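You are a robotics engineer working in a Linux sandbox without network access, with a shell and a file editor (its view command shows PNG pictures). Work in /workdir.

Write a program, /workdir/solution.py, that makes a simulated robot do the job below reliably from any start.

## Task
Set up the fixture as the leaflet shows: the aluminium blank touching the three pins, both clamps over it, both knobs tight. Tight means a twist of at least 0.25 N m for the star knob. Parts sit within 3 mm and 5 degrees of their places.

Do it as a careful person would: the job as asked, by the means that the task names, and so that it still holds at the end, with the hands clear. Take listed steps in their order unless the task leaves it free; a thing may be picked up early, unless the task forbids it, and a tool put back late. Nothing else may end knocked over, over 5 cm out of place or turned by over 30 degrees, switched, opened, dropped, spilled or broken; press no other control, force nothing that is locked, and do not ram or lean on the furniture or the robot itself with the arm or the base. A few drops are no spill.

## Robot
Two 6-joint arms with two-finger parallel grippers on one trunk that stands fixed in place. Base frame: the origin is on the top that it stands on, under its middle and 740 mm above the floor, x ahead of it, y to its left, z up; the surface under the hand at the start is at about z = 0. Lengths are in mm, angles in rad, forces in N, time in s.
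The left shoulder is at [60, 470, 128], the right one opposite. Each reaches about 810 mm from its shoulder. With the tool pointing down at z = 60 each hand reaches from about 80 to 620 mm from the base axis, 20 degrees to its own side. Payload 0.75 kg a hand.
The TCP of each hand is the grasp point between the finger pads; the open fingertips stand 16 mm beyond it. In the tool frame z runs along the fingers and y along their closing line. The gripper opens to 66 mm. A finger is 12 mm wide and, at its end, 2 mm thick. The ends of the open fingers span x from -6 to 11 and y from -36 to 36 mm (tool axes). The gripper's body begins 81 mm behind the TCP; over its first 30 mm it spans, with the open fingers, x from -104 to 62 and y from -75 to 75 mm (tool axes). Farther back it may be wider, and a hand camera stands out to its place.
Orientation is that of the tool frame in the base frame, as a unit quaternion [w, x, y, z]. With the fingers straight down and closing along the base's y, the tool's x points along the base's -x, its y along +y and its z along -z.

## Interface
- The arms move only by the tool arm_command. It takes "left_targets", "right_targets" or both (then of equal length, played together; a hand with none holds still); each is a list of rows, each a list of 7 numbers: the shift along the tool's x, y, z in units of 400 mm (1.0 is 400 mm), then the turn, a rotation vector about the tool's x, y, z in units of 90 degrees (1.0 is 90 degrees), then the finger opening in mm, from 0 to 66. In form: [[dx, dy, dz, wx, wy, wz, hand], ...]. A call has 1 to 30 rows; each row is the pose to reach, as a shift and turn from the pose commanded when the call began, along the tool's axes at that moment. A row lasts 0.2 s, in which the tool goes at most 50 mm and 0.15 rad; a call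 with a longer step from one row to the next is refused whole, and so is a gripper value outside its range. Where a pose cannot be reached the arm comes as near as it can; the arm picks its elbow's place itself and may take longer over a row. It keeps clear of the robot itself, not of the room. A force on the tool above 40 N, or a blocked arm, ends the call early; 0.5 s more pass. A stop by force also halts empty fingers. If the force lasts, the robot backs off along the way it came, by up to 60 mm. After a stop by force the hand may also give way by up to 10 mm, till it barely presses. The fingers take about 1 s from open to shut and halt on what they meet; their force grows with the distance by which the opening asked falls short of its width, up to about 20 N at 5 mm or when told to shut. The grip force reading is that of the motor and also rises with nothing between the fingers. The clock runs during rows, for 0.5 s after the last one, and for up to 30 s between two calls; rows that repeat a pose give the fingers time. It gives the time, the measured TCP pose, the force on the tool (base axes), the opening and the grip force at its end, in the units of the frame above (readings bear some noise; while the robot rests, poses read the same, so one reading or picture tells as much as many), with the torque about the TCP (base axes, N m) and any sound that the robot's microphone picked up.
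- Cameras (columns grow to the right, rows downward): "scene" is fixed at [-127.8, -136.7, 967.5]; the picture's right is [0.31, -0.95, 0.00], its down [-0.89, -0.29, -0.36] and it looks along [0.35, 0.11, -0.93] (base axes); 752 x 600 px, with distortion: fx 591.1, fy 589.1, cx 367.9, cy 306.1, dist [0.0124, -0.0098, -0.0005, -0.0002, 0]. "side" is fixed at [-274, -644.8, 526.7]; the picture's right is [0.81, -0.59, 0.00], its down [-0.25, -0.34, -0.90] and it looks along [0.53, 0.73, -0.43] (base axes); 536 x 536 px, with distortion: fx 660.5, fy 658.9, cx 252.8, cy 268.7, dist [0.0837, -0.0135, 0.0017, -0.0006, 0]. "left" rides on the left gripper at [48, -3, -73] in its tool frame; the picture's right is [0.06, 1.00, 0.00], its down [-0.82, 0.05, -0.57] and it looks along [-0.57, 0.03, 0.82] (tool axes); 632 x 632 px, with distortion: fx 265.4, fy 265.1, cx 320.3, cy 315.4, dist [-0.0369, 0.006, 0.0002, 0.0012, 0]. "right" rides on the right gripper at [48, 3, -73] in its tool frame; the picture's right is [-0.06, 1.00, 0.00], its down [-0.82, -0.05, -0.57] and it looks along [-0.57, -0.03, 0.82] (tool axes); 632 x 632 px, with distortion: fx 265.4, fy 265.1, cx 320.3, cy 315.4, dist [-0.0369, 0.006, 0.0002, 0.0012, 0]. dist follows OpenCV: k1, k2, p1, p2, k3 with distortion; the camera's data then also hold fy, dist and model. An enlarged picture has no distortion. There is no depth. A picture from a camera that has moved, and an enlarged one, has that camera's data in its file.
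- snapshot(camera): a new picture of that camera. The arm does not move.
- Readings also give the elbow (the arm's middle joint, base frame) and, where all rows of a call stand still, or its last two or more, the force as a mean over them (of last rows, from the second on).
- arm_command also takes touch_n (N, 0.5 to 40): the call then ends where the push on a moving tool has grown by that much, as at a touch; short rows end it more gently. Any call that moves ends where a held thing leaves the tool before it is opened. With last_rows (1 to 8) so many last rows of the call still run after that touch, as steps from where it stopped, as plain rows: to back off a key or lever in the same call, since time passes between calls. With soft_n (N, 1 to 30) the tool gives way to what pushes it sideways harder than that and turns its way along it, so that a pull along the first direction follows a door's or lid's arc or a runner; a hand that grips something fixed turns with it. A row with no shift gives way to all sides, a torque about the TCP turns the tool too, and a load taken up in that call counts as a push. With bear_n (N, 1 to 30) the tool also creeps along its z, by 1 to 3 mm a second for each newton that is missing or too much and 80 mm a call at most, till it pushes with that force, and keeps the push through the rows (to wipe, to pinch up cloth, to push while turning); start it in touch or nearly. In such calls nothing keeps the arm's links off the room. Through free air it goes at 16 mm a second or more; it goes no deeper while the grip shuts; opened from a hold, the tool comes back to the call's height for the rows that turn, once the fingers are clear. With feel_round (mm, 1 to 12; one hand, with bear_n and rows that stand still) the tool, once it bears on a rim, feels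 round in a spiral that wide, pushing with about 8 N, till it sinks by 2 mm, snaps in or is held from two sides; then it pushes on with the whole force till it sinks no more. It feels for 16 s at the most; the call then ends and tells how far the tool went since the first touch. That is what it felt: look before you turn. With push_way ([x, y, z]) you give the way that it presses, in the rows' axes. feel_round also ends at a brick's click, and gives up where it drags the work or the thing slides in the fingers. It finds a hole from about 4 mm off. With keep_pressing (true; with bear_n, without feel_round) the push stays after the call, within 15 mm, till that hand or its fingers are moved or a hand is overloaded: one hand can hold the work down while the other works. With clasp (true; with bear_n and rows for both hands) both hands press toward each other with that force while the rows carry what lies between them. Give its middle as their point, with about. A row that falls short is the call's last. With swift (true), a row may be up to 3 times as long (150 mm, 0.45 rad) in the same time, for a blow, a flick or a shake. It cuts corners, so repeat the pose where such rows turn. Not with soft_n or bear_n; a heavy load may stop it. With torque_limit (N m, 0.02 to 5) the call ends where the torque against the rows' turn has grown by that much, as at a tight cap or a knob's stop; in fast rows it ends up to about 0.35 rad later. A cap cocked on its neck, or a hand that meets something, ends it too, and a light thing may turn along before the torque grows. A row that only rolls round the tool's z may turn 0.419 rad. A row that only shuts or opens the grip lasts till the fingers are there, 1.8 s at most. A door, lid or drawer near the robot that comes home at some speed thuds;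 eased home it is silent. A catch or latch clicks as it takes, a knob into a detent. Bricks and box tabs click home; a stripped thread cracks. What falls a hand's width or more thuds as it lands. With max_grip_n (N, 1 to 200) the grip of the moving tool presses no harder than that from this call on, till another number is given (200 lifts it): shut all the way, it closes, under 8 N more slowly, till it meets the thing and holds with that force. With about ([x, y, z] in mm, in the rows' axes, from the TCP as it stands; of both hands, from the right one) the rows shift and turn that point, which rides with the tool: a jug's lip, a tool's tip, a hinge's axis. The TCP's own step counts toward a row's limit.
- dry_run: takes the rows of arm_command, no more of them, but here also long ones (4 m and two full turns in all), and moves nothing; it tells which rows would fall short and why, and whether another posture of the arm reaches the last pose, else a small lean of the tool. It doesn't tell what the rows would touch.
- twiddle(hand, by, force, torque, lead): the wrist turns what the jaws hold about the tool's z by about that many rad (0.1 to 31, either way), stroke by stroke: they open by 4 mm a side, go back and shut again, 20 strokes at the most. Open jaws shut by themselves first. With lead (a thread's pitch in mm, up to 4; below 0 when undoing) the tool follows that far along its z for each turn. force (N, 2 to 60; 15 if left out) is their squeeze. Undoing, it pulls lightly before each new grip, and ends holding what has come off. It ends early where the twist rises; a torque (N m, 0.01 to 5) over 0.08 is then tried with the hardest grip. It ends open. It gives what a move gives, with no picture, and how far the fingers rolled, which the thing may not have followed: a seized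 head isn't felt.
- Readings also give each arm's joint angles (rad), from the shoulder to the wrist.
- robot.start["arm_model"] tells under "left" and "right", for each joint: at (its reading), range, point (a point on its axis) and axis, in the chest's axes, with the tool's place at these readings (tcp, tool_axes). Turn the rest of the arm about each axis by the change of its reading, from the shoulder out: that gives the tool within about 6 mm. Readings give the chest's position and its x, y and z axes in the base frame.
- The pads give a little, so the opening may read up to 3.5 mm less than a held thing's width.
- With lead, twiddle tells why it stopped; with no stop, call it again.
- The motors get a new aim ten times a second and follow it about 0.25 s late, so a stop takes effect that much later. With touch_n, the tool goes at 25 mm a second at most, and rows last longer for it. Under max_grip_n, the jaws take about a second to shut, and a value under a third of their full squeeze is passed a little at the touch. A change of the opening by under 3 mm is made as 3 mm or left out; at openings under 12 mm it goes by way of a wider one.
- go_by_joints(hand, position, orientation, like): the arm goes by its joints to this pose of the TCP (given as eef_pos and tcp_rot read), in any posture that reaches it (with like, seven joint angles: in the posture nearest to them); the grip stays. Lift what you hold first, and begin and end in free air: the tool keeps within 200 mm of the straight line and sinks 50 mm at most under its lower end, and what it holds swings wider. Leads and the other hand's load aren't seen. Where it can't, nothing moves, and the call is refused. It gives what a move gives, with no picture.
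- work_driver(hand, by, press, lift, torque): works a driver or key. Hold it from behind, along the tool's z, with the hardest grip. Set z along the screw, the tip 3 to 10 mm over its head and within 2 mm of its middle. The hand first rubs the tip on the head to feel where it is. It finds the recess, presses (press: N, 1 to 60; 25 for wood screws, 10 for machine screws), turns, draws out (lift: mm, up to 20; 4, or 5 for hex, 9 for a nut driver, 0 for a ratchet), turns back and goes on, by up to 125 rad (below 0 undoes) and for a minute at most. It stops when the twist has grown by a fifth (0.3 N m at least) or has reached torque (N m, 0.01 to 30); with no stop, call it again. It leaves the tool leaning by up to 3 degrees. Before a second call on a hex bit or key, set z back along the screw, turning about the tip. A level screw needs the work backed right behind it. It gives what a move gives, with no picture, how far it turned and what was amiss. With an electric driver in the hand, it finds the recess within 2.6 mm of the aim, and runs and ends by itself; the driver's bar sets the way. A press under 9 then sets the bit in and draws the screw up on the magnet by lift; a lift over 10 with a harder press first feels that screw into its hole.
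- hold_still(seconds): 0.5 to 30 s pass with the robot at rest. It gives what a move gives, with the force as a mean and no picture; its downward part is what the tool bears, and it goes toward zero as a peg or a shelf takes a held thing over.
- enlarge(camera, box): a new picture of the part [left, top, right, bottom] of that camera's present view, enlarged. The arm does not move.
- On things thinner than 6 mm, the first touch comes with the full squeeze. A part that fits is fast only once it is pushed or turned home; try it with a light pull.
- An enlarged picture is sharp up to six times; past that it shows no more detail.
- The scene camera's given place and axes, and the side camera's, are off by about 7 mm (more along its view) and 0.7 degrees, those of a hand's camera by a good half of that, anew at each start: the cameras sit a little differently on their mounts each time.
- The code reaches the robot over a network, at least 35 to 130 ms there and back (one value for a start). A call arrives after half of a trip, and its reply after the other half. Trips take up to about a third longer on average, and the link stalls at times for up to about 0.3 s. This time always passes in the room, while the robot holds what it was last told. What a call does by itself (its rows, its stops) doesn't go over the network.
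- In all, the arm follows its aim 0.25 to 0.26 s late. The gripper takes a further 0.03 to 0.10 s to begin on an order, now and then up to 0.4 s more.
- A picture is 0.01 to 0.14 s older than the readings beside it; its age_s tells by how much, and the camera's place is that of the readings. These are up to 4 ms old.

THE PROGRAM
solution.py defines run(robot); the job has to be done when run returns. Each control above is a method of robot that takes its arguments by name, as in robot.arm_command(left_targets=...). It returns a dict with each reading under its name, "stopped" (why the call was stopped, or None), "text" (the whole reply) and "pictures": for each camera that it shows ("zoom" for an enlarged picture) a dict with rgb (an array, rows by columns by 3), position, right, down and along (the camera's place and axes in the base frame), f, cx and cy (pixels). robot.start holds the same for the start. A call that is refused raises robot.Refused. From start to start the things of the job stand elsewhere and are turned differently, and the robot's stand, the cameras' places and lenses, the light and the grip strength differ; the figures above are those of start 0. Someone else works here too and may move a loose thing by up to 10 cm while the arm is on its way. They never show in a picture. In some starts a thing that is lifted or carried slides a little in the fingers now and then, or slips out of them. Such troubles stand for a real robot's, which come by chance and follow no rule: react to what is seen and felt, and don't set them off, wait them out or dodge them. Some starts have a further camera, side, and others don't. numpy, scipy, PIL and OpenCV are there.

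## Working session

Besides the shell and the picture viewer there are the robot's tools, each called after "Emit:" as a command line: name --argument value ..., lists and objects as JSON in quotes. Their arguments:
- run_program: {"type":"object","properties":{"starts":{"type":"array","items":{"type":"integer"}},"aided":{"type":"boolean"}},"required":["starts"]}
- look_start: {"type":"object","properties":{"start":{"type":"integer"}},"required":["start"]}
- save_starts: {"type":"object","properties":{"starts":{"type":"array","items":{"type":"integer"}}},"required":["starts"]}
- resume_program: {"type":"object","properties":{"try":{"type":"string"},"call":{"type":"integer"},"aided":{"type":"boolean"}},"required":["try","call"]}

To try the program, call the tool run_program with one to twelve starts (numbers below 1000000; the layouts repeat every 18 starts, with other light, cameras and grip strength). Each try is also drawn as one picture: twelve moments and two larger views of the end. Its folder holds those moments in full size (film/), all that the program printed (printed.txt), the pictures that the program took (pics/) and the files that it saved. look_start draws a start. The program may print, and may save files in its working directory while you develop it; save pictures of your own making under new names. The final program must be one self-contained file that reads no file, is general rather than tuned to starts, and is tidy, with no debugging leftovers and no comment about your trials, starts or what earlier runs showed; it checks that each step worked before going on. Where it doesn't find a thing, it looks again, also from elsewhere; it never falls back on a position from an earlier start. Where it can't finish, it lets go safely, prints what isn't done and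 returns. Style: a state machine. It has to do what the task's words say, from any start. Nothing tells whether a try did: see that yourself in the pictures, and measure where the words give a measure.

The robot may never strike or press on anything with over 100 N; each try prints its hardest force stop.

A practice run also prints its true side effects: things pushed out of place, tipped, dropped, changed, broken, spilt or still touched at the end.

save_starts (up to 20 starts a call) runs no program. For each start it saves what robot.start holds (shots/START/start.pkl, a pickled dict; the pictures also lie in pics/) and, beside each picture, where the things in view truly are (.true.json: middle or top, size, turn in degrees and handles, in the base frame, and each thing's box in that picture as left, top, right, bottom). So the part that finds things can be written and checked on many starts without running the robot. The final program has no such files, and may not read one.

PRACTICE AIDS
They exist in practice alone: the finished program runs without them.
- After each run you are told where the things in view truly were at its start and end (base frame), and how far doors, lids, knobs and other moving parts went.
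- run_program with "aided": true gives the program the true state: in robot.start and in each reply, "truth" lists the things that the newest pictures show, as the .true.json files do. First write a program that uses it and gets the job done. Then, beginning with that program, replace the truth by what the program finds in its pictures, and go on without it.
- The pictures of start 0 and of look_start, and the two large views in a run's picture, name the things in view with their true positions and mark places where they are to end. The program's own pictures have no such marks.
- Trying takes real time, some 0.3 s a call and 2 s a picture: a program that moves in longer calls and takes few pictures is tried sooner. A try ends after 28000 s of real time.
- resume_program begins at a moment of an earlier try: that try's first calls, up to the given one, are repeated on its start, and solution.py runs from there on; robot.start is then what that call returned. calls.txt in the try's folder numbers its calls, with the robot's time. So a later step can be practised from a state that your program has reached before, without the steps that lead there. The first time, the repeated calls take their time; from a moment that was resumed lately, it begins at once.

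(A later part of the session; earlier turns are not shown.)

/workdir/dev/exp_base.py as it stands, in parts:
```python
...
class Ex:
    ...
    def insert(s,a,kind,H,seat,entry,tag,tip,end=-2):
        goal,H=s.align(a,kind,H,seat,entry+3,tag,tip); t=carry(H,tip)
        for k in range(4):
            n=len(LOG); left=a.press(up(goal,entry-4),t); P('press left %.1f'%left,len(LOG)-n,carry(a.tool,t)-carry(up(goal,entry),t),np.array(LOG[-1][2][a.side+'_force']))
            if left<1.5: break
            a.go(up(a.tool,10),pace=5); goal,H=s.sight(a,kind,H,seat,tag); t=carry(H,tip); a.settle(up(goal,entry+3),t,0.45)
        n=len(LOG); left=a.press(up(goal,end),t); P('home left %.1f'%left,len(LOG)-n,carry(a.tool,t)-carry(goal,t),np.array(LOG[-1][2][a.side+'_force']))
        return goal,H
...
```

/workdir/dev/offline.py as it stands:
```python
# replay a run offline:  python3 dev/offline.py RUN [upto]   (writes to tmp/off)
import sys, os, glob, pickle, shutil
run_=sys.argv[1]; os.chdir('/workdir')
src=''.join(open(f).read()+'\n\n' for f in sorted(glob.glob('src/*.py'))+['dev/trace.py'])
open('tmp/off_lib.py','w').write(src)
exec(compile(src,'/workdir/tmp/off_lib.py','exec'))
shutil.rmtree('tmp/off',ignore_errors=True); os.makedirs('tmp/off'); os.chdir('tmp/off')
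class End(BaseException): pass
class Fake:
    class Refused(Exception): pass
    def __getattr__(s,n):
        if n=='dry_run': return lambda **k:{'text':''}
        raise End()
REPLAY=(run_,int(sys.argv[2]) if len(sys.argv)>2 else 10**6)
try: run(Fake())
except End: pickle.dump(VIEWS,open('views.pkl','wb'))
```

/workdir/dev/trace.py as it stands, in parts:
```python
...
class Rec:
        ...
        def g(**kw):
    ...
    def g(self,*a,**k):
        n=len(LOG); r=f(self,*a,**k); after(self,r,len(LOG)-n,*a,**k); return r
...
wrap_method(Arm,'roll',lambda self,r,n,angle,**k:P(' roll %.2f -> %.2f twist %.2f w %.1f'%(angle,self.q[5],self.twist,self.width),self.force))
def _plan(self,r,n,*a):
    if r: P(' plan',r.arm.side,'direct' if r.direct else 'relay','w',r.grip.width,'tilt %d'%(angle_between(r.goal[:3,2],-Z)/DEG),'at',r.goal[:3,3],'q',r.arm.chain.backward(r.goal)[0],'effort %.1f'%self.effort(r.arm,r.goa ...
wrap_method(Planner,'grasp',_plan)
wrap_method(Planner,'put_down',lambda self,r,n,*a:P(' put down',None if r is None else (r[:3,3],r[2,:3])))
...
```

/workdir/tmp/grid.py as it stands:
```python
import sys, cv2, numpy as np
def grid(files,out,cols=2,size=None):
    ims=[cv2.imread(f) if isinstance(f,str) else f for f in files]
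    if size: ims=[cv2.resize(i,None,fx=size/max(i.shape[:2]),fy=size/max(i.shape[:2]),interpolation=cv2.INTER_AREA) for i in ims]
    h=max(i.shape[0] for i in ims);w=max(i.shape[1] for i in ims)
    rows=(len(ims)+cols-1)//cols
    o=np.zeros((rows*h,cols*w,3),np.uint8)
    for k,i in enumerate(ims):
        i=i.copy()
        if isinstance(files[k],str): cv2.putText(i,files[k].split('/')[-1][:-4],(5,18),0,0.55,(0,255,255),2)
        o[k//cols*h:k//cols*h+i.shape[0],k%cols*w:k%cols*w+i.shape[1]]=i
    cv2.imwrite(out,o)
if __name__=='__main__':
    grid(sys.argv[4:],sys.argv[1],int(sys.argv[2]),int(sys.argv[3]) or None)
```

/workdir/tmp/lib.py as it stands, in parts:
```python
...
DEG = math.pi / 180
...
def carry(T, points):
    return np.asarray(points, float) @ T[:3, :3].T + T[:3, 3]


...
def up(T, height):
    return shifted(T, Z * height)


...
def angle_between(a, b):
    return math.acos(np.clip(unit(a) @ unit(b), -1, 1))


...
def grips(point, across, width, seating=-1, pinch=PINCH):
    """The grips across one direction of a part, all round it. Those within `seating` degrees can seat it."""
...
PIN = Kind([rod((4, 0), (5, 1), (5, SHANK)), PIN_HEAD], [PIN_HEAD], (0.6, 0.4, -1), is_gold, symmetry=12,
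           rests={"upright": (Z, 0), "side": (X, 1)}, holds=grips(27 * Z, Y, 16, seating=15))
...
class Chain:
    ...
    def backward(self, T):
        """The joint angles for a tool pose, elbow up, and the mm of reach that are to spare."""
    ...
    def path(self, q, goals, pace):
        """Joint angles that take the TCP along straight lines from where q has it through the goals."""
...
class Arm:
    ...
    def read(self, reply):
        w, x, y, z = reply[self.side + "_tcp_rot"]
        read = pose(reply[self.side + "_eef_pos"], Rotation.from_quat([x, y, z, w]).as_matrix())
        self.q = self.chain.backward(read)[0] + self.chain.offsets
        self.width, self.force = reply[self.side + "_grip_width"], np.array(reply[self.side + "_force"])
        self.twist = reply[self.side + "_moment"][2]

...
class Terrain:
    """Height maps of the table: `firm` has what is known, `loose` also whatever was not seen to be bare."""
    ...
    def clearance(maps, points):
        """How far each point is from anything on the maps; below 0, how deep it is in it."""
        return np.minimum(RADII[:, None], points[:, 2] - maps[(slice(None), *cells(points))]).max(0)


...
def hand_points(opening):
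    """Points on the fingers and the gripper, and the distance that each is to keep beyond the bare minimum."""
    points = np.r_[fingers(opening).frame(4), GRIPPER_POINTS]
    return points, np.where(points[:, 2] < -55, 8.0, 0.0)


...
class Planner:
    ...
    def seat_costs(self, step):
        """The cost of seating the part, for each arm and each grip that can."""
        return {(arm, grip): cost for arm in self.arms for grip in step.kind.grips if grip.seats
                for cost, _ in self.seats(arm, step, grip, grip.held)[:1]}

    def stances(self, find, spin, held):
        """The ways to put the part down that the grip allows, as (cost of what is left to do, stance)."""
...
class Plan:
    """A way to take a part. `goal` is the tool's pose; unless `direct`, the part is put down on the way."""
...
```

```bash
cd /workdir; ls runs/017_start12 | grep -v jpg; ls runs/017_start12/film runs/017_start12/pics | head -30; sed -n '/LOCATE blank/,$p' runs/017_start12/out.txt | grep -v "parts.*\[\]" | cut -c1-150 | head -150
```

```text
calls.txt
film
film.png
log.pkl
map0019.png
map0029.png
map0041.png
out.txt
pics
printed.txt
solution.py
views.pkl
runs/017_start12/film:
00_0s.png
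01_40s.png
02_87s.png
03_126s.png
04_174s.png
05_242s.png
06_339s.png
07_468s.png
08_642s.png
09_750s.png
10_880s.png
11_984s.png

runs/017_start12/pics:
000_left.json
000_left.png
000_right.json
000_right.png
000_scene.json
000_scene.png
000_side.json
000_side.png
003_left.json
003_left.png
006_left.json
006_left.png
008_left.json
008_left.png
011_left.json
[221] == LOCATE blank against the pins right t=321
[221]  parts blank [('upright', 356, 244, 20, 0.96, '')]
[221]  parts blank [('upright', 355, 244, 19, 0.96, '')]
[221]  parts blank [('upright', 356, 242, 20, 0.87, '')]
[221]  parts blank [('upright', 354, 245, 20, 0.92, '')]
[221]  parts blank [('upright', 355, 241, 20, 0.72, '')]
[227]  parts blank [('upright', 356, 244, 19, 0.97, '')]
[227] == GRASP blank against the pins left t=333
[228]  plan left direct w 52 tilt 0 at [355.3 239.9  24.4] q [ 0.7  0.2  2.  -0.   1.  -1.1] effort 0.1
[231]  parts blank [('upright', 357, 243, 19, 0.98, '')]
[232]  settle 1 [-0.8  0.3 -0.8]
[244]  press 12 [-0.1  0.1  0.4] strain 0.4 F [ 1.6 -2.   1.6]
[244]  settle 0 [-0.1  0.1  1.4]
[247]  load 1.00 [ 0.  -0.1  0.1 -0.1 -0.4  0. ] vs plan [-0.4  0.1  1.   0.  -0.1  0. ] w 51.9
[247] == SEAT blank against the pins left t=360
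[250]  load 0.91 [ 0.2  0.  -0.3  0.1  0.3  0. ] vs plan [-0.2  0.1  0.8  0.1  0.1  0.1] w 51.9
[250]  plate 0.91 191 [-0.6  1.1 -0.2  0.1  0.  -0.1]
[254]  settle 4 [ 0.9  0.5 -0.8]
[255]  load 1.00 [-0.  0. -0. -0.  0.  0.] vs plan [-0.3  0.1  0.8  0.1  0.2  0.1] w 51.9
[255]  plate 0.93 222 [-0.3  0.8 -0.1  0.1  0.   0.1]
[258]  settle 3 [-0.2 -0.3 -0.4]
[262]  press 4 [-0.1 -0.1 -1. ] strain 1.2 F [-0.9  1.8 -1.8]
[269]  press 7 [-0.4 -0.1 -0.7] strain 0.4 F [ 2.4 -7.3 -2.4]
[277] == VERIFY blank against the pins left t=399
[278]  plate 0.88 305 [-0.2  0.9 -0.1 -0.   0.2 -0. ]
[278]  seated blank against the pins 1.00 share 0.99 [-0.1 -0.5 -0.4 -0.2 -0.2  0.3] True
[278] == NEXT blank against the pins left t=399
[278] == LOCATE clamp on D3 left t=399
[278]  parts clamp [('upright', 249, -368, 7, 0.9, ''), ('upright', 390, -367, 7, 0.89, '')]
[278]  parts clamp [('upright', 389, -367, 7, 0.9, '')]
[278]  parts clamp [('upright', 389, -367, 7, 0.92, ''), ('upright', 249, -368, 7, 0.66, '')]
[278]  parts clamp [('upright', 249, -366, 6, 0.85, ''), ('upright', 389, -366, 7, 0.74, '')]
[284]  parts clamp [('upright', 390, -366, 7, 0.94, '')]
[284] == GRASP clamp on D3 right t=411
[285]  plan right direct w 24 tilt 3 at [ 388.6 -363.9   29.2] q [ 0.3  0.2  2.1  0.1  0.9 -1.5] effort 0.1
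[288]  parts clamp [('upright', 389, -366, 7, 0.96, '')]
[290]  settle 2 [-0.4 -0.5 -0.4]
[300]  press 10 [ 0.1  0.3 -0.7] strain 0.0 F [ 1.3 -1.   2.1]
[300]  settle 0 [0.1 0.3 0.3]
[303]  load 1.00 [-0.1  1.3 -0.2  0.1 -0.5 -0.2] vs plan [ 0.5  0.1 -0.9  0.1 -0.8 -0. ] w 23.4
[303] == SEAT clamp on D3 right t=437
[306]  load 0.99 [ 0.5 -0.1  0.2  0.   1.2  0. ] vs plan [ 1.1  0.  -0.7  0.1  0.3  0. ] w 23.4
[306]  plate 0.90 387 [-0.2 -0.1  0.2 -0.  -0.1  0.1]
[311]  settle 5 [0.2 0.6 3.5]
[312]  load 1.00 [-0.1 -0.1 -0.1  0.1 -0.2  0. ] vs plan [ 1.  -0.  -0.8  0.3  0.1  0. ] w 23.4
[312]  plate 0.87 399 [-0.4 -0.1  0.5  0.1 -0.   0.1]
[320]  settle 8 [-1.  -1.9 -3.6]
[324]  press 4 [-0.3 -0.4 -4.1] strain 0.0 F [ 7.3  9.6 -1.5]
[332]  press 8 [-0.2  0.5  2.4] strain 7.0 F [ 1.8  1.3 10.5]
[335] == VERIFY clamp on D3 right t=480
[336]  plate 0.87 377 [-0.3 -0.1  0.3  0.1  0.   0.1]
[336]  seated clamp on D3 0.95 share 0.94 [-0.6  2.7  0.2  3.9  0.1  0.3] False
[336] == GRASP clamp on D3 right t=480
[337]  plan right direct w 24 tilt 3 at [311.9 -50.9  54.1] q [1.  0.5 1.4 0.  1.1 1.1] effort 0.2
[340]  parts clamp [('level', 304, -51, 33, 0.84, '')]
[341]  settle 1 [-1.1  0.3  2.3]
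[348]  press 7 [-0.3 -0.4 -0.4] strain 0.0 F [1.  1.5 2.2]
[348]  settle 0 [-0.3 -0.4  0.6]
[351]  load 1.00 [-1.  -0.1  1.  -0.7  0.6 -0.5] vs plan [-0.8  0.4  0.9 -0.5  0.9 -0.5] w 23.8
[351] == SEAT clamp on D3 right t=498
[354]  load 1.00 [ 0.   0.1  0.  -0.3  0.  -0. ] vs plan [-0.7  0.5  0.9 -0.7  0.9 -0.6] w 23.8
[354]  plate 0.89 363 [-0.2  0.3 -0.1 -0.1  0.1 -0.1]
[356]  settle 2 [0.2 0.3 0. ]
[357]  load 0.94 [-0.1  0.2  0.  -0.4 -0.1  0. ] vs plan [-0.8  0.8  0.9 -1.1  0.8 -0.6] w 23.8
[357]  plate 0.87 296 [-0.   0.  -0.1 -0.  -0.1 -0. ]
[358]  settle 1 [0.  0.3 0.5]
[360]  press 2 [-0.1 -0.7  0.2] strain 0.0 F [0.7 0.3 0.9]
[369]  press 9 [0.4 1.  2.9] strain 7.4 F [3.4 5.9 8. ]
[372] == VERIFY clamp on D3 right t=524
[373]  plate 0.85 321 [-0.1 -0.2 -0.2 -0.   0.   0. ]
[373]  seated clamp on D3 0.84 share 0.93 [-0.7  0.5 -0.3  1.9  2.2  0.1] True
[373] == NEXT clamp on D3 right t=524
[373] == LOCATE clamp on B6 right t=524
[377] == LOCATE clamp on B6 right t=528
[381]  parts clamp [('upright', 249, -367, 7, 0.9, '')]
[381] == GRASP clamp on B6 right t=533
[382]  plan right direct w 24 tilt 18 at [ 256.1 -363.4   27.4] q [0.5 0.  2.3 0.  1.1 0.1] effort 0.6
[385]  parts clamp [('upright', 249, -367, 7, 0.95, '')]
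[386]  settle 1 [-0.9  0.1  0.4]
[396]  press 10 [ 0.1 -0.2  0.3] strain 0.0 F [1.3 0.2 2.3]
[396]  settle 0 [ 0.1 -0.2  1.3]
[399]  load 0.99 [-0.1  0.1  0.   0.3 -0.2  0. ] vs plan [-1.   0.   0.4  0.2 -0.2 -0.1] w 23.4
[399] == SEAT clamp on B6 right t=557
[403]  load 0.89 [ 0.2  0.1 -0.4 -0.3  0.5  0.1] vs plan [-0.8  0.1  0.  -0.1  0.2  0.1] w 23.4
[403]  plate 0.74 234 [-0.3 -0.6 -0.4  0.2 -0.3 -0.1]
[408]  settle 5 [-0.2 -0.2 -3. ]
[409]  load 0.99 [ 0.  -0.  -0.  -0.   0.  -0.1] vs plan [-0.7  0.1  0.  -0.1  0.3  0. ] w 23.4
[409]  plate 0.71 242 [ 0.1  0.4 -0.1 -0.  -0.2  0. ]
[413]  settle 4 [ 0.1 -0.3 -0.1]
[418]  press 5 [ 0.3 -1.  -1.4] strain 2.1 F [-3.8 -7.2 -1.9]
[426]  press 8 [0.8 0.6 3. ] strain 8.9 F [ 4.9 10.6  5. ]
[429] == VERIFY clamp on B6 right t=597
[430]  plate 0.77 279 [ 0.6  0.1 -0.1  0.  -0.1 -0. ]
[430]  seated clamp on B6 0.96 share 0.93 [-0.4 -0.7 -0.   0.4 -0.  -0.2] True
[430] == NEXT clamp on B6 right t=597
[430] == LOCATE knob tight on D3 right t=597
[430]  parts knob [('upright', 409, -100, 16, 0.92, ''), ('side', 153, 408, 17, 0.5, '')]
[430]  parts knob [('back', 411, -102, 6, 0.65, ''), ('side', 534, 483, 17, 0.59, '')]
[430]  parts knob [('upright', 408, -101, 15, 0.88, ''), ('upright', 177, -253, 16, 0.87, ''), ('side', 157, -438, 17, 0.48, '')]
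[430]  parts knob [('upright', 408, -101, 16, 0.89, '')]
[430]  parts knob [('upright', 177, -253, 15, 0.94, ''), ('upright', 406, -102, 16, 0.82, '')]
[430]  parts knob [('upright', 177, -253, 16, 0.82, ''), ('upright', 408, -103, 16, 0.65, '')]
[434]  parts knob [('upright', 178, -253, 15, 0.93, '')]
[434] == GRASP knob tight on D3 right t=606
[435]  plan right direct w 33 tilt 0 at [ 177.4 -252.9   25.9] q [ 1.1 -0.1  2.4 -0.   0.8  1.1] effort 0.3
[438]  parts knob [('upright', 178, -253, 15, 0.93, '')]
[439]  settle 1 [-0.3 -0.9 -0.7]
[449]  press 10 [ 0.2  0.6 -0.7] strain 0.0 F [-0.7  1.8  1.9]
[449]  settle 0 [0.2 0.6 0.3]
[452]  load 0.80 [-0.4  0.1  0.5  0.  -0.7 -0. ] vs plan [-0.6  0.2  0.4 -0.2 -1.1 -0.2] w 32.4
[452] == SEAT knob tight on D3 right t=631
[455]  load 0.61 [0.2 0.  0.1 0.2 1.1 0.1] vs plan [-0.4  0.2  0.5 -0.  -0.  -0. ] w 32.4
[455]  plate 0.86 342 [-0.  -0.2  0.2 -0.   0.1 -0.1]
[458]  settle 3 [-1.   0.1  2.4]
[459]  load 0.58 [ 0.  -0.   0.1  0.   0.4 -0.1] vs plan [-0.4  0.2  0.6 -0.   0.4 -0.1] w 32.4
[459]  plate 0.88 337 [-0.  -0.3 -0.5 -0.1 -0.1 -0. ]
[465]  settle 6 [ 0.5 -0.  -0.3]
[468]  press 3 [0.1 0.  0.1] strain 1.7 F [4.2 7.  1.1]
[472]  press 4 [0.6 0.3 2.5] strain 7.0 F [3.5 3.8 8.8]
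[475] == VERIFY knob tight on D3 right t=660
[476]  plate 0.88 359 [-0.2  0.   0.  -0.2  0.  -0.1]
[476]  seated knob tight on D3 0.56 share 0.86 [ 0.  -0.2 -0.2 -0.1 -0.3  0.2] True
[476] == TIGHTEN knob tight on D3 right t=660
[478]  roll -3.14 -> -2.02 twist -0.04 w 55.4 [6.6 9.  1.1]
[479]  plate 0.89 323 [ 0.2  0.2  0.  -0.1 -0.2  0.1]
[482]  settle 3 [-0.3 -0.2  1.2]
[484]  settle 2 [ 0.1  0.8 -1.9]
[486]  roll 4.94 -> 2.90 twist 0.13 w 32.4 [ 0.8 -0.8  0.2]
[488]  roll -5.24 -> -2.33 twist -0.08 w 55.4 [ 2.1  3.9 -0.5]
[489]  plate 0.69 338 [ 0.3 -0.   0.2  0.1  0.1 -0. ]
[491]  settle 2 [ 0.6 -0.2 -1.6]
[493]  roll 5.24 -> 2.91 twist 0.11 w 32.4 [ 2.7  6.5 -3.7]
[495]  roll -5.24 -> -2.33 twist -0.06 w 55.4 [-1.5 -1.9 -3. ]
[496]  plate 0.74 336 [ 0.   0.2  0.2  0.1  0.  -0.1]
[499]  settle 3 [0.9 0.4 0.7]
[501]  roll 5.24 -> 2.91 twist 0.12 w 32.0 [-0.8 -2.2 -0.2]
[503]  roll -5.24 -> -2.32 twist -0.11 w 55.0 [-0.7 -1.7 -1.6]
[504]  plate 0.68 336 [ 0.6  0.2 -0.1  0.   0.1 -0.1]
[507]  settle 3 [-0.3 -0.2 -1.9]
[509]  roll 5.23 -> 2.90 twist 0.14 w 32.4 [-2.4 -2.6 -6.3]
[511]  roll -5.24 -> -2.33 twist -0.05 w 55.4 [-1.2 -0.5 -3.4]
[512]  plate 0.74 336 [ 0.3  0.   0.   0.1  0.  -0.2]
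[515]  settle 3 [ 0.8  0.5 -0.4]
[517]  roll 5.24 -> 2.91 twist 0.13 w 32.4 [ 4.2  5.6 -0.5]
[519]  roll -5.24 -> -2.32 twist -0.07 w 55.4 [ 3.3  4.7 -1.5]
[520]  plate 0.71 334 [ 0.1  0.   0.2 -0.   0.  -0.2]
[521]  settle 1 [ 0.6 -0.3  1.3]
[523]  roll 5.24 -> 2.91 twist 0.10 w 32.4 [-3.6 -6.4 -0.1]
[525]  roll -5.24 -> -2.32 twist -0.07 w 55.4 [-0.8 -1.3  0.4]
[526]  plate 0.75 321 [-0.   0.   0.   0.2 -0.1 -0. ]
```

```bash
cd /workdir && sed -n '/LOCATE pin in A4/,$p' runs/017_start13/out.txt | cut -c1-190 | head -50
```

```text
[96] == LOCATE pin in A4 left t=146
[100]  parts pin [('upright', 427, 205, 25, 0.91, '')]
[100] == GRASP pin in A4 left t=151
[101]  plan left direct w 16 tilt 15 at [428.  204.   37.7] q [ 0.6  0.3  1.8  0.2  0.8 -0.5] effort 0.4
[104]  parts pin [('upright', 429, 205, 25, 0.88, '')]
[106]  settle 2 [-0.6 -0.6  1.2]
[115]  press 9 [-0.6  0.6 -0.9] strain 0.0 F [0.5 0.1 3.8]
[115]  settle 0 [-0.6  0.6  0.1]
[118]  load 1.00 [ 0.7 -1.  -1.7 -0.2  0.5  0.1] vs plan [-0.1 -0.3 -2.6  0.4  0.4 -0.1] w 14.6
[118] == SEAT pin in A4 left t=180
[120] STOPPED stopped in row 9 (left hand): the held thing left the tool; the commanded pose is now the measured one
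[120] !! Stopped stopped in row 9 (left hand): the held thing left the tool; the commanded pose is now the measured one
[120] == RECOVER pin in A4 left t=183
[122] == NEXT pin in A4 left t=185
[122] == LOCATE pin in A4 left t=185
[126]  parts pin [('side', 349, 76, 6, 0.88, '')]
[126] == GRASP pin in A4 left t=189
[126] !! Trouble there is no way to take the part to its place
[126] == RECOVER pin in A4 left t=189
[128] == NEXT pin in A4 left t=194
[128] == LOCATE pin in A4 left t=194
[132]  parts pin [('side', 349, 76, 7, 0.8, '')]
[132] == GRASP pin in A4 left t=197
[132] !! Trouble there is no way to take the part to its place
[132] == RECOVER pin in A4 left t=197
[134] == NEXT pin in A4 left t=202
[134] == LOCATE pin in A4 left t=202
[137]  parts pin [('side', 349, 76, 7, 0.82, '')]
[137] == GRASP pin in A4 left t=203
[137] !! Trouble there is no way to take the part to its place
[137] == RECOVER pin in A4 left t=203
[139] == NEXT pin in A4 left t=208
[139] == LOCATE pin in A4 left t=208
[142]  parts pin [('side', 349, 76, 7, 0.82, '')]
[142] == GRASP pin in A4 left t=210
[142] !! Trouble there is no way to take the part to its place
[142] == RECOVER pin in A4 left t=210
[144] == NEXT pin in A4 left t=215
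[144] == LOCATE pin in A4 left t=215
[147]  parts pin [('side', 349, 76, 7, 0.84, '')]
[147] == GRASP pin in A4 left t=216
[147] !! Trouble there is no way to take the part to its place
[147] == RECOVER pin in A4 left t=216
[149] == NEXT pin in A4 left t=221
[149] == LOCATE pin in A4 left t=221
[152]  parts pin [('side', 349, 76, 7, 0.81, '')]
[152] == GRASP pin in A4 left t=222
[152] !! Trouble there is no way to take the part to its place
[152] == RECOVER pin in A4 left t=222
[154] == NEXT pin in A4 left t=227
```

View /workdir/runs/017_start12/film.png

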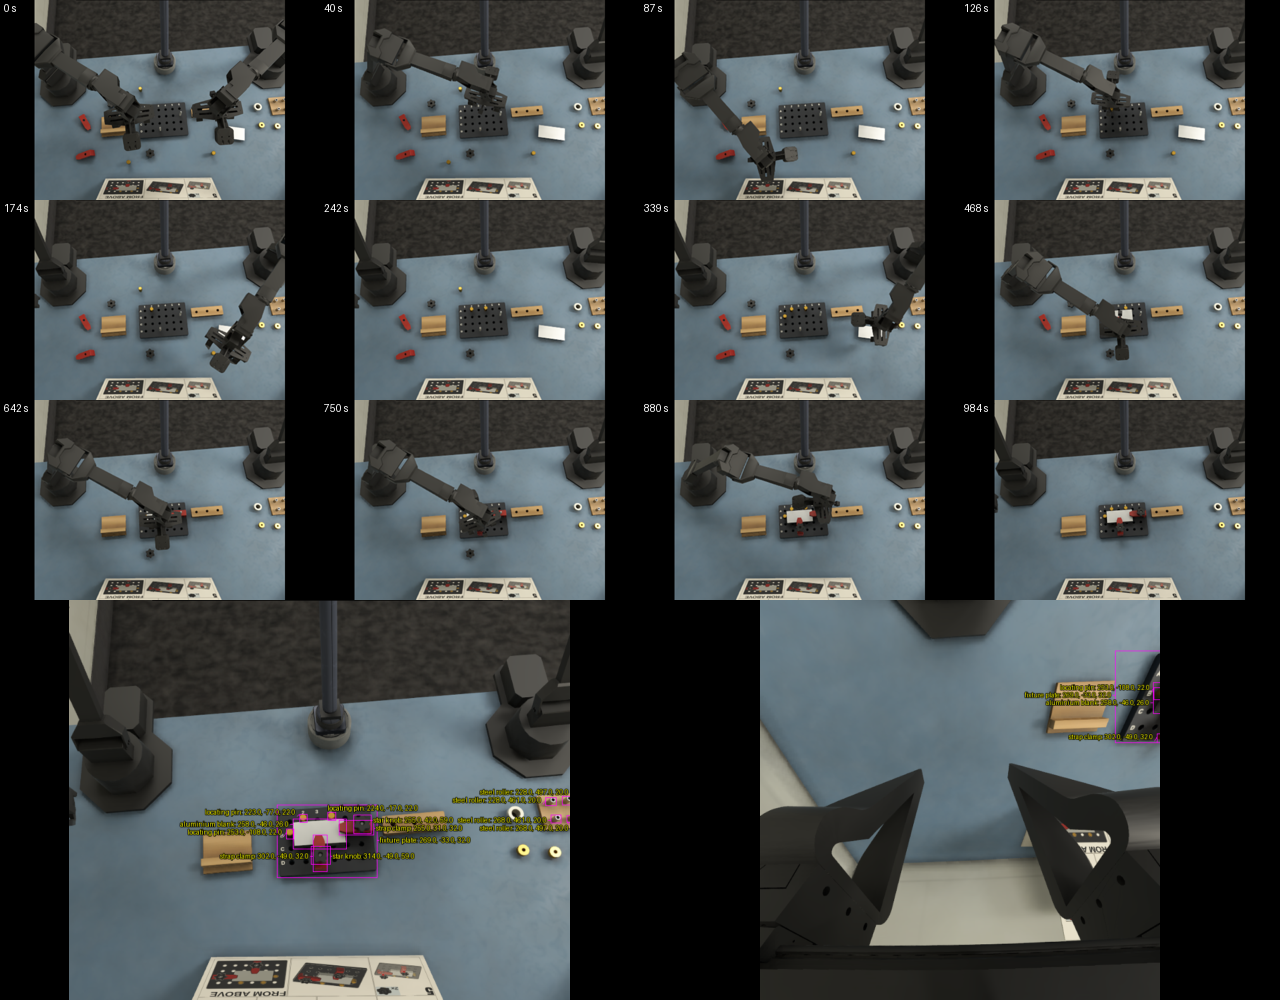

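```bash
cd /workdir && sed -n '/^\[526\]/,$p' runs/017_start12/out.txt | grep -v "parts.*\[\]" | grep -v "plate\|settle\|roll -5\|roll 5" | cut -c1-150; cd runs/017_start13;  python3 ../../tmp/grid.py ../../tmp/g.png 3 560 n0118_load.jpg n0126_find.jpg map0041.png
```

```text
[541] STOPPED stopped in row 7 (right hand): the torque grew by the amount asked; the commanded pose is now the measured one
[547]  roll 0.07 -> -0.26 twist 0.55 w 32.4 [-3.4 -7.2 -0.6]
[549] == VERIFY knob tight on D3 right t=780
[550]  seated knob tight on D3 0.50 share 0.88 [-0.5  0.2 -0.4  0.1 -0.1  6. ] True
[550] == NEXT knob tight on D3 right t=780
[550] == LOCATE knob tight on B6 right t=780
[554]  parts knob [('upright', 409, -101, 15, 0.9, '')]
[554] == GRASP knob tight on B6 right t=783
[555]  plan right direct w 33 tilt 0 at [ 408.7 -101.    26.2] q [ 0.8  0.6  1.3  0.   1.2 -0.2] effort 0.1
[558]  parts knob [('upright', 409, -101, 15, 0.89, '')]
[570]  press 11 [0.1 0.7 0.3] strain 0.0 F [-0.4  1.   2.5]
[573]  load 0.89 [-0.6  0.1 -0.   0.1 -1.6 -0.1] vs plan [-0.1  0.1  1.1 -0.2 -1.4 -0.3] w 32.4
[573] == SEAT knob tight on B6 right t=809
[578]  load 0.93 [ 0.  -0.  -0.1  0.  -0.1  0.1] vs plan [-0.1  0.   0.9 -0.2 -1.5 -0.2] w 32.4
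[581]  load 0.94 [-0.   0.  -0.  -0.1  0.1 -0. ] vs plan [-0.1  0.   0.9 -0.2 -1.4 -0.2] w 32.4
[595]  press 6 [-0.6 -0.3 -2.1] strain 3.1 F [-3.4 -6.8  1.1]
[599]  press 4 [-0.6 -0.   2.4] strain 7.3 F [-1.   3.7 13.5]
[602] == VERIFY knob tight on B6 right t=846
[603]  seated knob tight on B6 0.78 share 0.84 [-0.3 -0.2 -0.  -0.1  0.1  0.2] True
[603] == TIGHTEN knob tight on B6 right t=846
[605]  roll -1.05 -> -2.36 twist -0.04 w 55.4 [2.2 6.7 3.3]
[675] STOPPED stopped in row 9 (right hand): the torque grew by the amount asked; the commanded pose is now the measured one
[682]  roll 0.07 -> 0.41 twist 0.32 w 32.4 [ -3.2 -12.3   0. ]
[683]  roll 0.07 -> 0.47 twist 0.69 w 32.4 [ 0.  -4.3  3. ]
[685] == VERIFY knob tight on B6 right t=976
[686]  seated knob tight on B6 0.41 share 0.88 [ 0.1  0.1 -0.8  0.1 -0.2  3.5] True
[686] == NEXT knob tight on B6 right t=976
[686] == CHECK  right t=976
[689]  seated pin in A2 0.62 share 0.79 [-0.  -0.4 -0.4 -0.2  0.   0.1] True
[689]  seated pin in A4 0.48 share 0.74 [-1.6  1.3 -0.4  0.3  0.1 -0.1] True
[689]  seated pin in B1 0.43 share 0.71 [ 0.  -0.7 -0.3 -0.1 -0.   0.3] True
[689]  seated blank against the pins 1.00 share 0.98 [-0.  -0.4  0.2 -0.  -0.2  0.3] True
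[689]  seated clamp on D3 1.00 share 1.00 [-0.3 -0.5  1.3  0.3  0.4 -0.3] True
[689]  seated clamp on B6 0.89 share 1.00 [-0.1  0.9  1.7 -0.4 -0.1 -0.4] True
[689]  seated knob tight on D3 0.42 share 0.90 [-0.   0.1 -0.5 -0.2 -0.2  4.8] True
[689]  seated knob tight on B6 0.84 share 0.74 [ 0.2 -0.  -0.4  0.  -0.1  4.1] True
[690] cpu 40[ WARN:0@0.013] global loadsave.cpp:275 findDecoder imread_('map0041.png'): can't open/read file: check file path/integrity
Traceback (most recent call last):
  File "/workdir/runs/017_start13/../../tmp/grid.py", line 14, in <module>
    grid(sys.argv[4:],sys.argv[1],int(sys.argv[2]),int(sys.argv[3]) or None)
    ~~~~^^^^^^^^^^^^^^^^^^^^^^^^^^^^^^^^^^^^^^^^^^^^^^^^^^^^^^^^^^^^^^^^^^^^
  File "/workdir/runs/017_start13/../../tmp/grid.py", line 4, in grid
    if size: ims=[cv2.resize(i,None,fx=size/max(i.shape[:2]),fy=size/max(i.shape[:2]),interpolation=cv2.INTER_AREA) for i in ims]
                                                ^^^^^^^
AttributeError: 'NoneType' object has no attribute 'shape'
```

View /workdir/tmp/g.png

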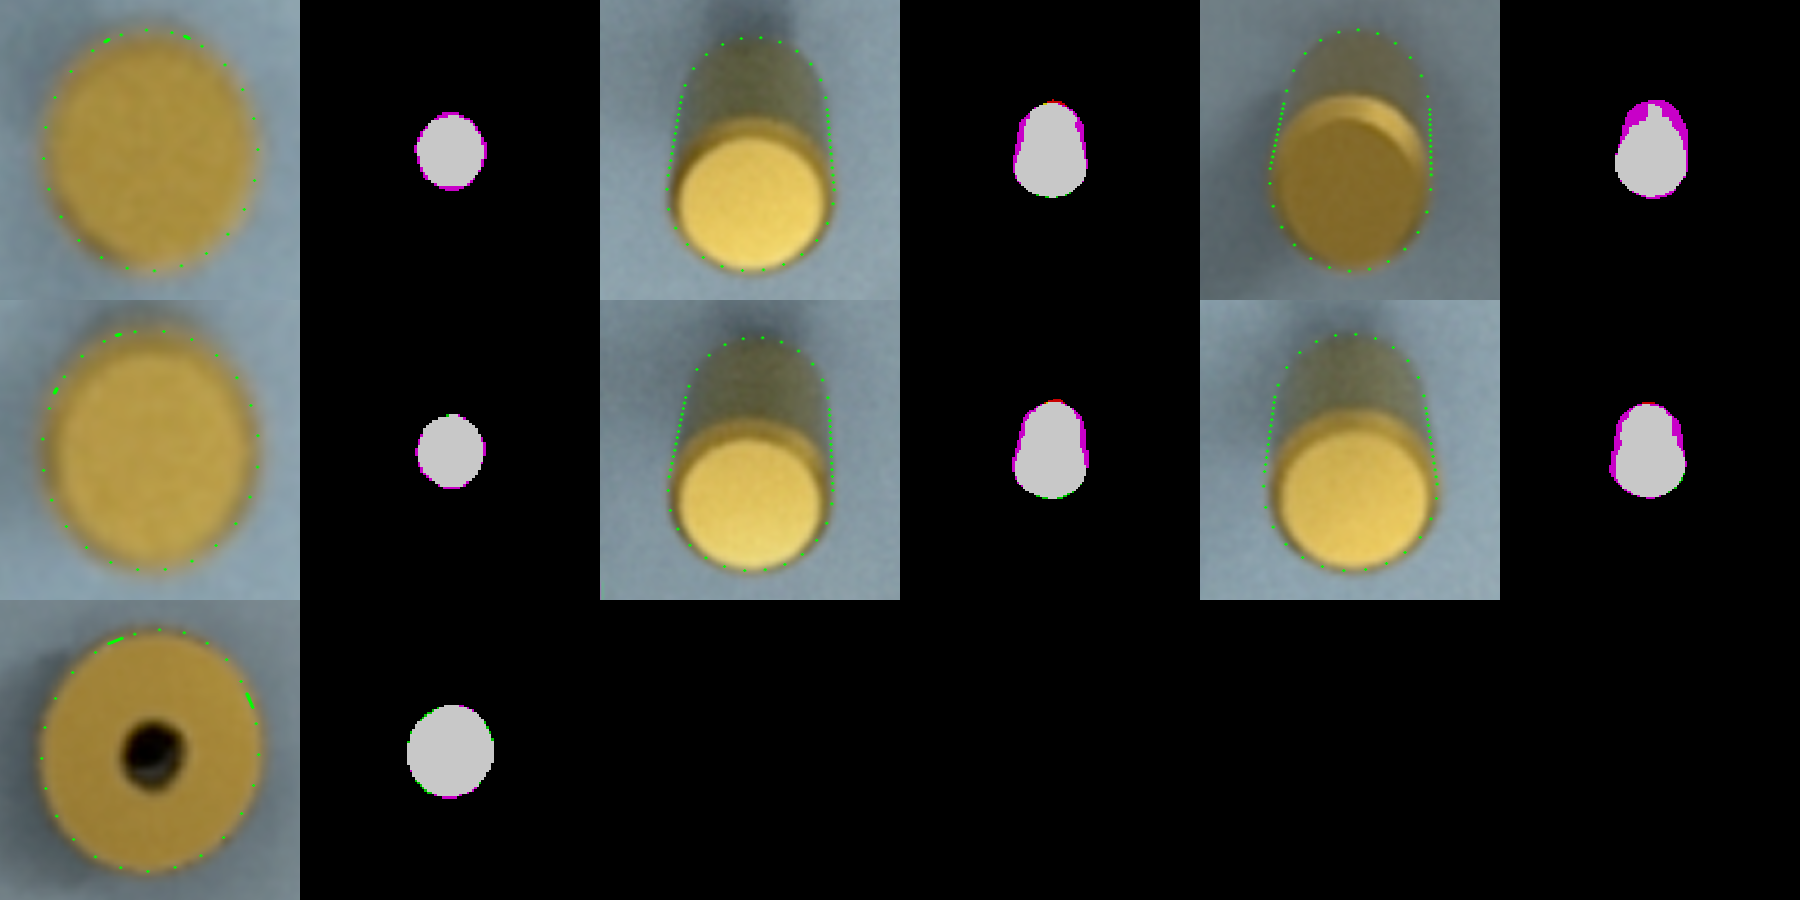

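```bash
cd /workdir && cat >> dev/offline.py <<'EOF'
if len(sys.argv)>3:
    os.chdir('/workdir'); sys.path.insert(0,'/workdir/tmp'); from grid import grid
    np.set_printoptions(precision=2,suppress=True,linewidth=170); exec(open(sys.argv[3]).read())
EOF
cat > tmp/q1.py <<'EOF'
J=JOB; pl=J.planner; find=J.find; step=J.step
print(find.pose, find.place)
seating=pl.seat_costs(step); print({(a.side,PIN.grips.index(g)):round(c,1) for (a,g),c in seating.items()})
for arm,grip,spin in itertools.product(J.arms[:1],find.kind.grips,find.kind.spins):
    plan=Plan(arm,grip,find,spin,0)
    if abs(plan.goal[2,1])<0.4 and plan.goal[2,2]<-0.4:
        T=plan.goal; q,spare=arm.chain.backward(up(T,35)); pts,m=hand_points(grip.opening); pts=carry(T,pts)
        print(arm.side,PIN.grips.index(grip),'tilt %d'%(angle_between(T[:3,2],-Z)/DEG),T[:3,2],T[2,:2],q,'%.0f'%spare,'firm %.1f loose %.1f floor %.1f'%((Terrain.clearance(J.terrain.firm,pts)-m).min(),(Terrain.clearance(J.terrain.loose,pts)-m).min(),(pts[:,2]-m).min()),[round(c,1) for c,_ in pl.stances(find,spin,grip.held)])
t=J.terrain; cv2.imwrite('tmp/m.png',np.dstack([np.clip(t.firm[0]+40,0,255),np.clip(t.loose[0]+40,0,255),np.clip(t.loose[0]+40,0,255)])[::-1,::-1].astype(np.uint8)*2)
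grid(['runs/017_start13/n0118_load.jpg','runs/017_start13/n0126_find.jpg','tmp/m.png'],'tmp/g.png',3,560)
EOF
python3 dev/offline.py 017_start13 126 tmp/q1.py
```

```text
Traceback (most recent call last):
  File "/workdir/dev/offline.py", line 19, in <module>
    np.set_printoptions(precision=2,suppress=True,linewidth=170); exec(open(sys.argv[3]).read())
                                                                  ~~~~^^^^^^^^^^^^^^^^^^^^^^^^^^
  File "<string>", line 2, in <module>
AttributeError: 'NoneType' object has no attribute 'pose'
```

View /workdir/tmp/g.png

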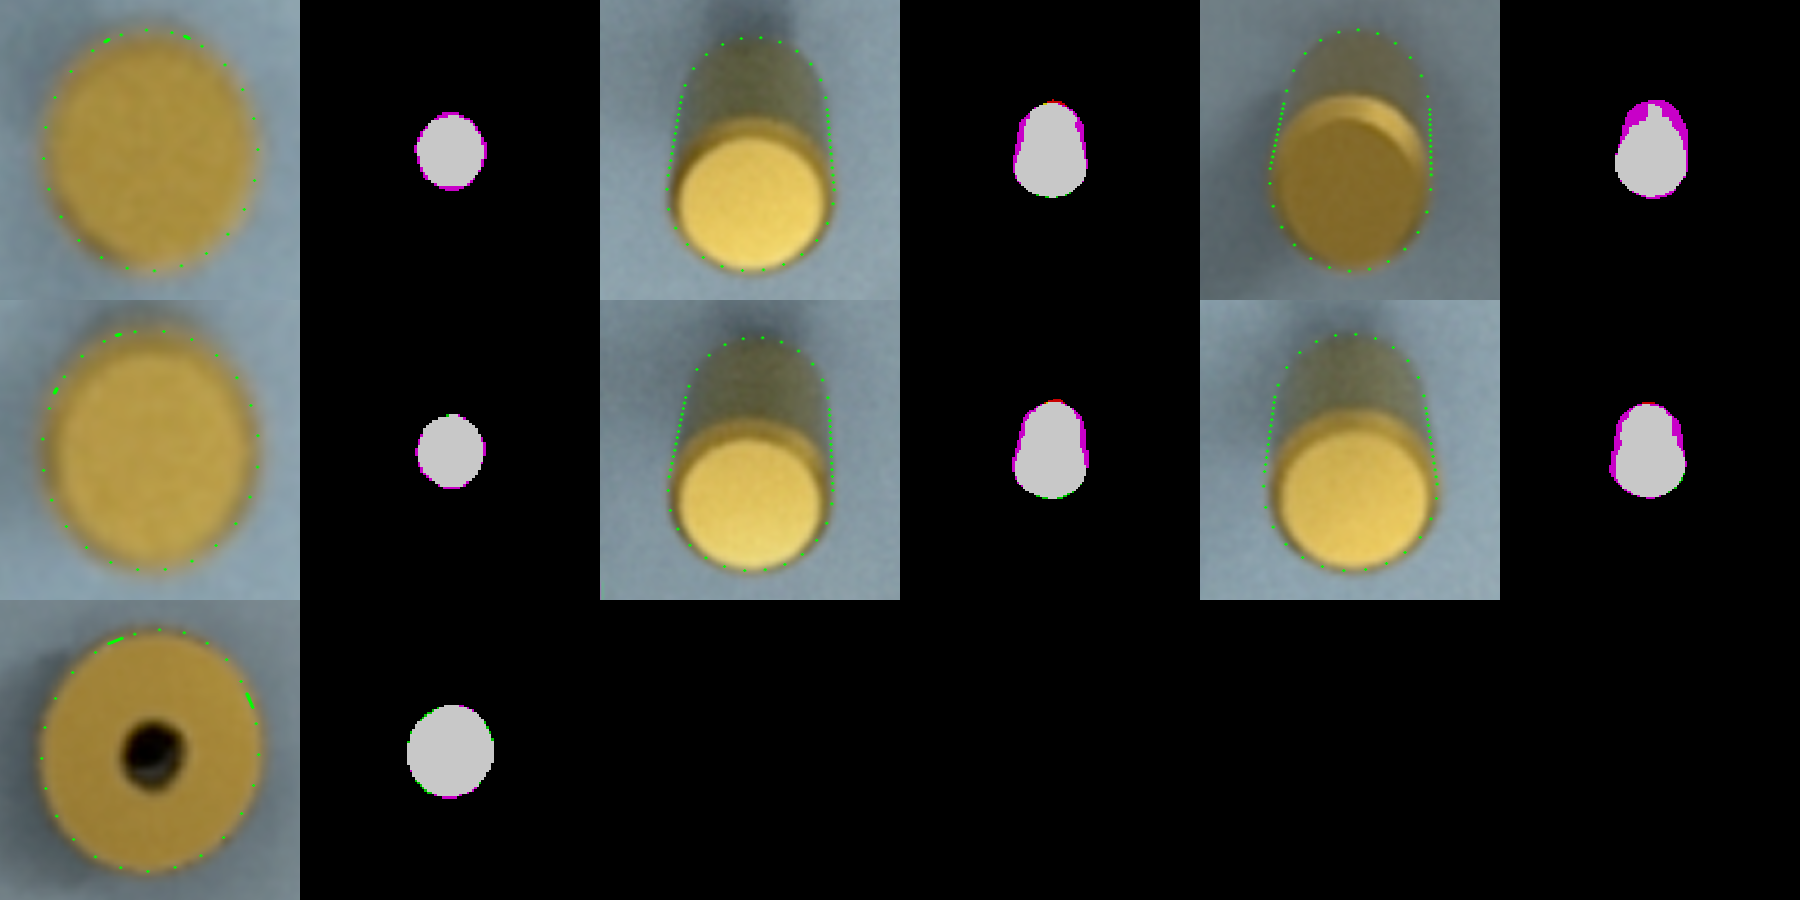

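```bash
cd /workdir && python3 - <<'EOF'
s=open('dev/trace.py').read()
s=s.replace("def _plan(self,r,n,*a):\n","def _plan(self,r,n,*a):\n    global LASTFIND; LASTFIND=a[1]\n")
open('dev/trace.py','w').write(s)
EOF
sed -i 's/find=J.find/find=LASTFIND/' tmp/q1.py; python3 dev/offline.py 017_start13 126 tmp/q1.py
```

```text
[[ -0.01  -0.34   0.94 325.75]
 [  0.    -0.94  -0.34  84.76]
 [  1.    -0.     0.01   6.04]
 [  0.     0.     0.     1.  ]] [349.26  76.25   6.37]
{('left', 10): np.float64(1.6), ('left', 12): np.float64(2.1), ('left', 34): np.float64(2.1), ('left', 36): np.float64(1.6), ('right', 10): np.float64(0.9), ('right', 11): np.float64(0.6), ('right', 12): np.float64(1.1), ('right', 34): np.float64(1.1), ('right', 35): np.float64(0.6), ('right', 36): np.float64(0.9)}
left 1 tilt 60 [ 0.82 -0.3  -0.49] [-0.87  0.  ] [ 1.23  0.39  2.08 -1.77  0.78  2.38] 251 firm -10.5 loose -51.3 floor -13.3 [19.8]
left 2 tilt 45 [ 0.67 -0.24 -0.7 ] [-0.72  0.  ] [ 1.16  0.33  1.97 -1.22  0.61  1.8 ] 223 firm -8.8 loose -29.9 floor 3.9 [17.7]
left 3 tilt 30 [ 0.48 -0.17 -0.86] [-0.51  0.  ] [ 1.09  0.35  1.8  -0.59  0.69  1.16] 185 firm -9.2 loose -27.9 floor 3.9 [16.2]
left 4 tilt 15 [ 0.26 -0.09 -0.96] [-0.27  0.  ] [ 1.01  0.43  1.59 -0.22  0.94  0.79] 143 firm -11.3 loose -26.4 floor 3.2 [15.3]
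left 5 tilt 0 [ 0.01 -0.   -1.  ] [-0.01  0.  ] [ 0.94  0.56  1.35 -0.02  1.25  0.62] 98 firm -10.9 loose -25.5 floor 2.5 [15.0]
left 6 tilt 14 [-0.23  0.09 -0.97] [0.25 0.  ] [0.89 0.74 1.05 0.12 1.6  0.54] 55 firm -11.4 loose -11.4 floor 2.7 [15.3]
left 7 tilt 29 [-0.46  0.17 -0.87] [0.49 0.  ] [0.84 0.99 0.65 0.24 1.98 0.55] 16 firm -11.9 loose -11.9 floor 2.9 [4.8, 16.2]
left 8 tilt 44 [-0.66  0.24 -0.72] [0.7 0. ] [0.81 1.26 0.24 0.42 2.35 0.67] -18 firm -12.5 loose -12.5 floor -8.4 [2.7, 17.7]
left 9 tilt 59 [-0.81  0.29 -0.51] [0.86 0.  ] [0.79 1.33 0.24 0.61 2.5  0.77] -45 firm -55.5 loose -55.5 floor -45.0 [1.2, 19.8]
left 13 tilt 59 [-0.81  0.29 -0.51] [-0.86 -0.  ] [ 0.79  1.32  0.24  0.62  2.51 -2.36] -41 firm -32.8 loose -32.8 floor -10.9 [1.2, 19.8]
left 14 tilt 44 [-0.66  0.24 -0.72] [-0.7 -0. ] [ 0.81  1.25  0.24  0.43  2.36 -2.46] -13 firm -11.1 loose -11.1 floor 4.1 [2.7, 17.7]
left 15 tilt 29 [-0.46  0.17 -0.87] [-0.49 -0.  ] [ 0.85  0.95  0.72  0.24  1.95 -2.59] 21 firm -10.2 loose -10.2 floor 3.9 [4.8, 16.2]
left 16 tilt 14 [-0.23  0.09 -0.97] [-0.25 -0.  ] [ 0.89  0.71  1.1   0.12  1.58 -2.59] 61 firm -9.5 loose -22.9 floor 3.2 [15.3]
left 17 tilt 0 [ 0.01 -0.   -1.  ] [ 0.01 -0.  ] [ 0.95  0.54  1.39 -0.02  1.24 -2.52] 105 firm -9.0 loose -26.0 floor 2.5 [15.0]
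left 18 tilt 15 [ 0.26 -0.09 -0.96] [ 0.27 -0.  ] [ 1.02  0.42  1.63 -0.23  0.93 -2.33] 149 firm -6.5 loose -27.3 floor 2.7 [15.3]
left 19 tilt 30 [ 0.48 -0.17 -0.86] [ 0.51 -0.  ] [ 1.1   0.34  1.83 -0.61  0.68 -1.95] 191 firm -5.2 loose -29.2 floor 2.9 [16.2]
left 20 tilt 45 [ 0.67 -0.24 -0.7 ] [ 0.72 -0.  ] [ 1.17  0.34  1.99 -1.25  0.61 -1.29] 228 firm -8.3 loose -41.1 floor -12.1 [17.7]
left 21 tilt 60 [ 0.82 -0.3  -0.49] [ 0.87 -0.  ] [ 1.24  0.4   2.09 -1.79  0.79 -0.72] 254 firm -12.1 loose -84.2 floor -48.5 [19.8]
left 25 tilt 60 [ 0.82 -0.3  -0.49] [ 0.87 -0.  ] [ 1.24  0.4   2.09 -1.79  0.79 -0.72] 254 firm -12.1 loose -84.2 floor -48.5 [19.8]
left 26 tilt 45 [ 0.67 -0.24 -0.7 ] [ 0.72 -0.  ] [ 1.17  0.34  1.99 -1.25  0.61 -1.29] 228 firm -8.3 loose -41.1 floor -12.1 [17.7]
left 27 tilt 30 [ 0.48 -0.17 -0.86] [ 0.51 -0.  ] [ 1.1   0.34  1.83 -0.61  0.68 -1.95] 191 firm -5.2 loose -29.2 floor 2.9 [16.2]
left 28 tilt 15 [ 0.26 -0.09 -0.96] [ 0.27 -0.  ] [ 1.02  0.42  1.63 -0.23  0.93 -2.33] 149 firm -6.5 loose -27.3 floor 2.7 [15.3]
left 29 tilt 0 [ 0.01 -0.   -1.  ] [ 0.01 -0.  ] [ 0.95  0.54  1.39 -0.02  1.24 -2.52] 105 firm -9.0 loose -26.0 floor 2.5 [15.0]
left 30 tilt 14 [-0.23  0.09 -0.97] [-0.25 -0.  ] [ 0.89  0.71  1.1   0.12  1.58 -2.59] 61 firm -9.5 loose -22.9 floor 3.2 [15.3]
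left 31 tilt 29 [-0.46  0.17 -0.87] [-0.49 -0.  ] [ 0.85  0.95  0.72  0.24  1.95 -2.59] 21 firm -10.2 loose -10.2 floor 3.9 [4.8, 16.2]
left 32 tilt 44 [-0.66  0.24 -0.72] [-0.7 -0. ] [ 0.81  1.25  0.24  0.43  2.36 -2.46] -13 firm -11.1 loose -11.1 floor 4.1 [2.7, 17.7]
left 33 tilt 59 [-0.81  0.29 -0.51] [-0.86 -0.  ] [ 0.79  1.32  0.24  0.62  2.51 -2.36] -41 firm -32.8 loose -32.8 floor -10.9 [1.2, 19.8]
left 37 tilt 59 [-0.81  0.29 -0.51] [0.86 0.  ] [0.79 1.33 0.24 0.61 2.5  0.77] -45 firm -55.5 loose -55.5 floor -45.0 [1.2, 19.8]
left 38 tilt 44 [-0.66  0.24 -0.72] [0.7 0. ] [0.81 1.26 0.24 0.42 2.35 0.67] -18 firm -12.5 loose -12.5 floor -8.4 [2.7, 17.7]
left 39 tilt 29 [-0.46  0.17 -0.87] [0.49 0.  ] [0.84 0.99 0.65 0.24 1.98 0.55] 16 firm -11.9 loose -11.9 floor 2.9 [4.8, 16.2]
left 40 tilt 14 [-0.23  0.09 -0.97] [0.25 0.  ] [0.89 0.74 1.05 0.12 1.6  0.54] 55 firm -11.4 loose -11.4 floor 2.7 [15.3]
left 41 tilt 0 [ 0.01 -0.   -1.  ] [-0.01  0.  ] [ 0.94  0.56  1.35 -0.02  1.25  0.62] 98 firm -10.9 loose -25.5 floor 2.5 [15.0]
left 42 tilt 15 [ 0.26 -0.09 -0.96] [-0.27  0.  ] [ 1.01  0.43  1.59 -0.22  0.94  0.79] 143 firm -11.3 loose -26.4 floor 3.2 [15.3]
left 43 tilt 30 [ 0.48 -0.17 -0.86] [-0.51  0.  ] [ 1.09  0.35  1.8  -0.59  0.69  1.16] 185 firm -9.2 loose -27.9 floor 3.9 [16.2]
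left 44 tilt 45 [ 0.67 -0.24 -0.7 ] [-0.72  0.  ] [ 1.16  0.33  1.97 -1.22  0.61  1.8 ] 223 firm -8.8 loose -29.9 floor 3.9 [17.7]
left 45 tilt 60 [ 0.82 -0.3  -0.49] [-0.87  0.  ] [ 1.23  0.39  2.08 -1.77  0.78  2.38] 251 firm -10.5 loose -51.3 floor -13.3 [19.8]
```

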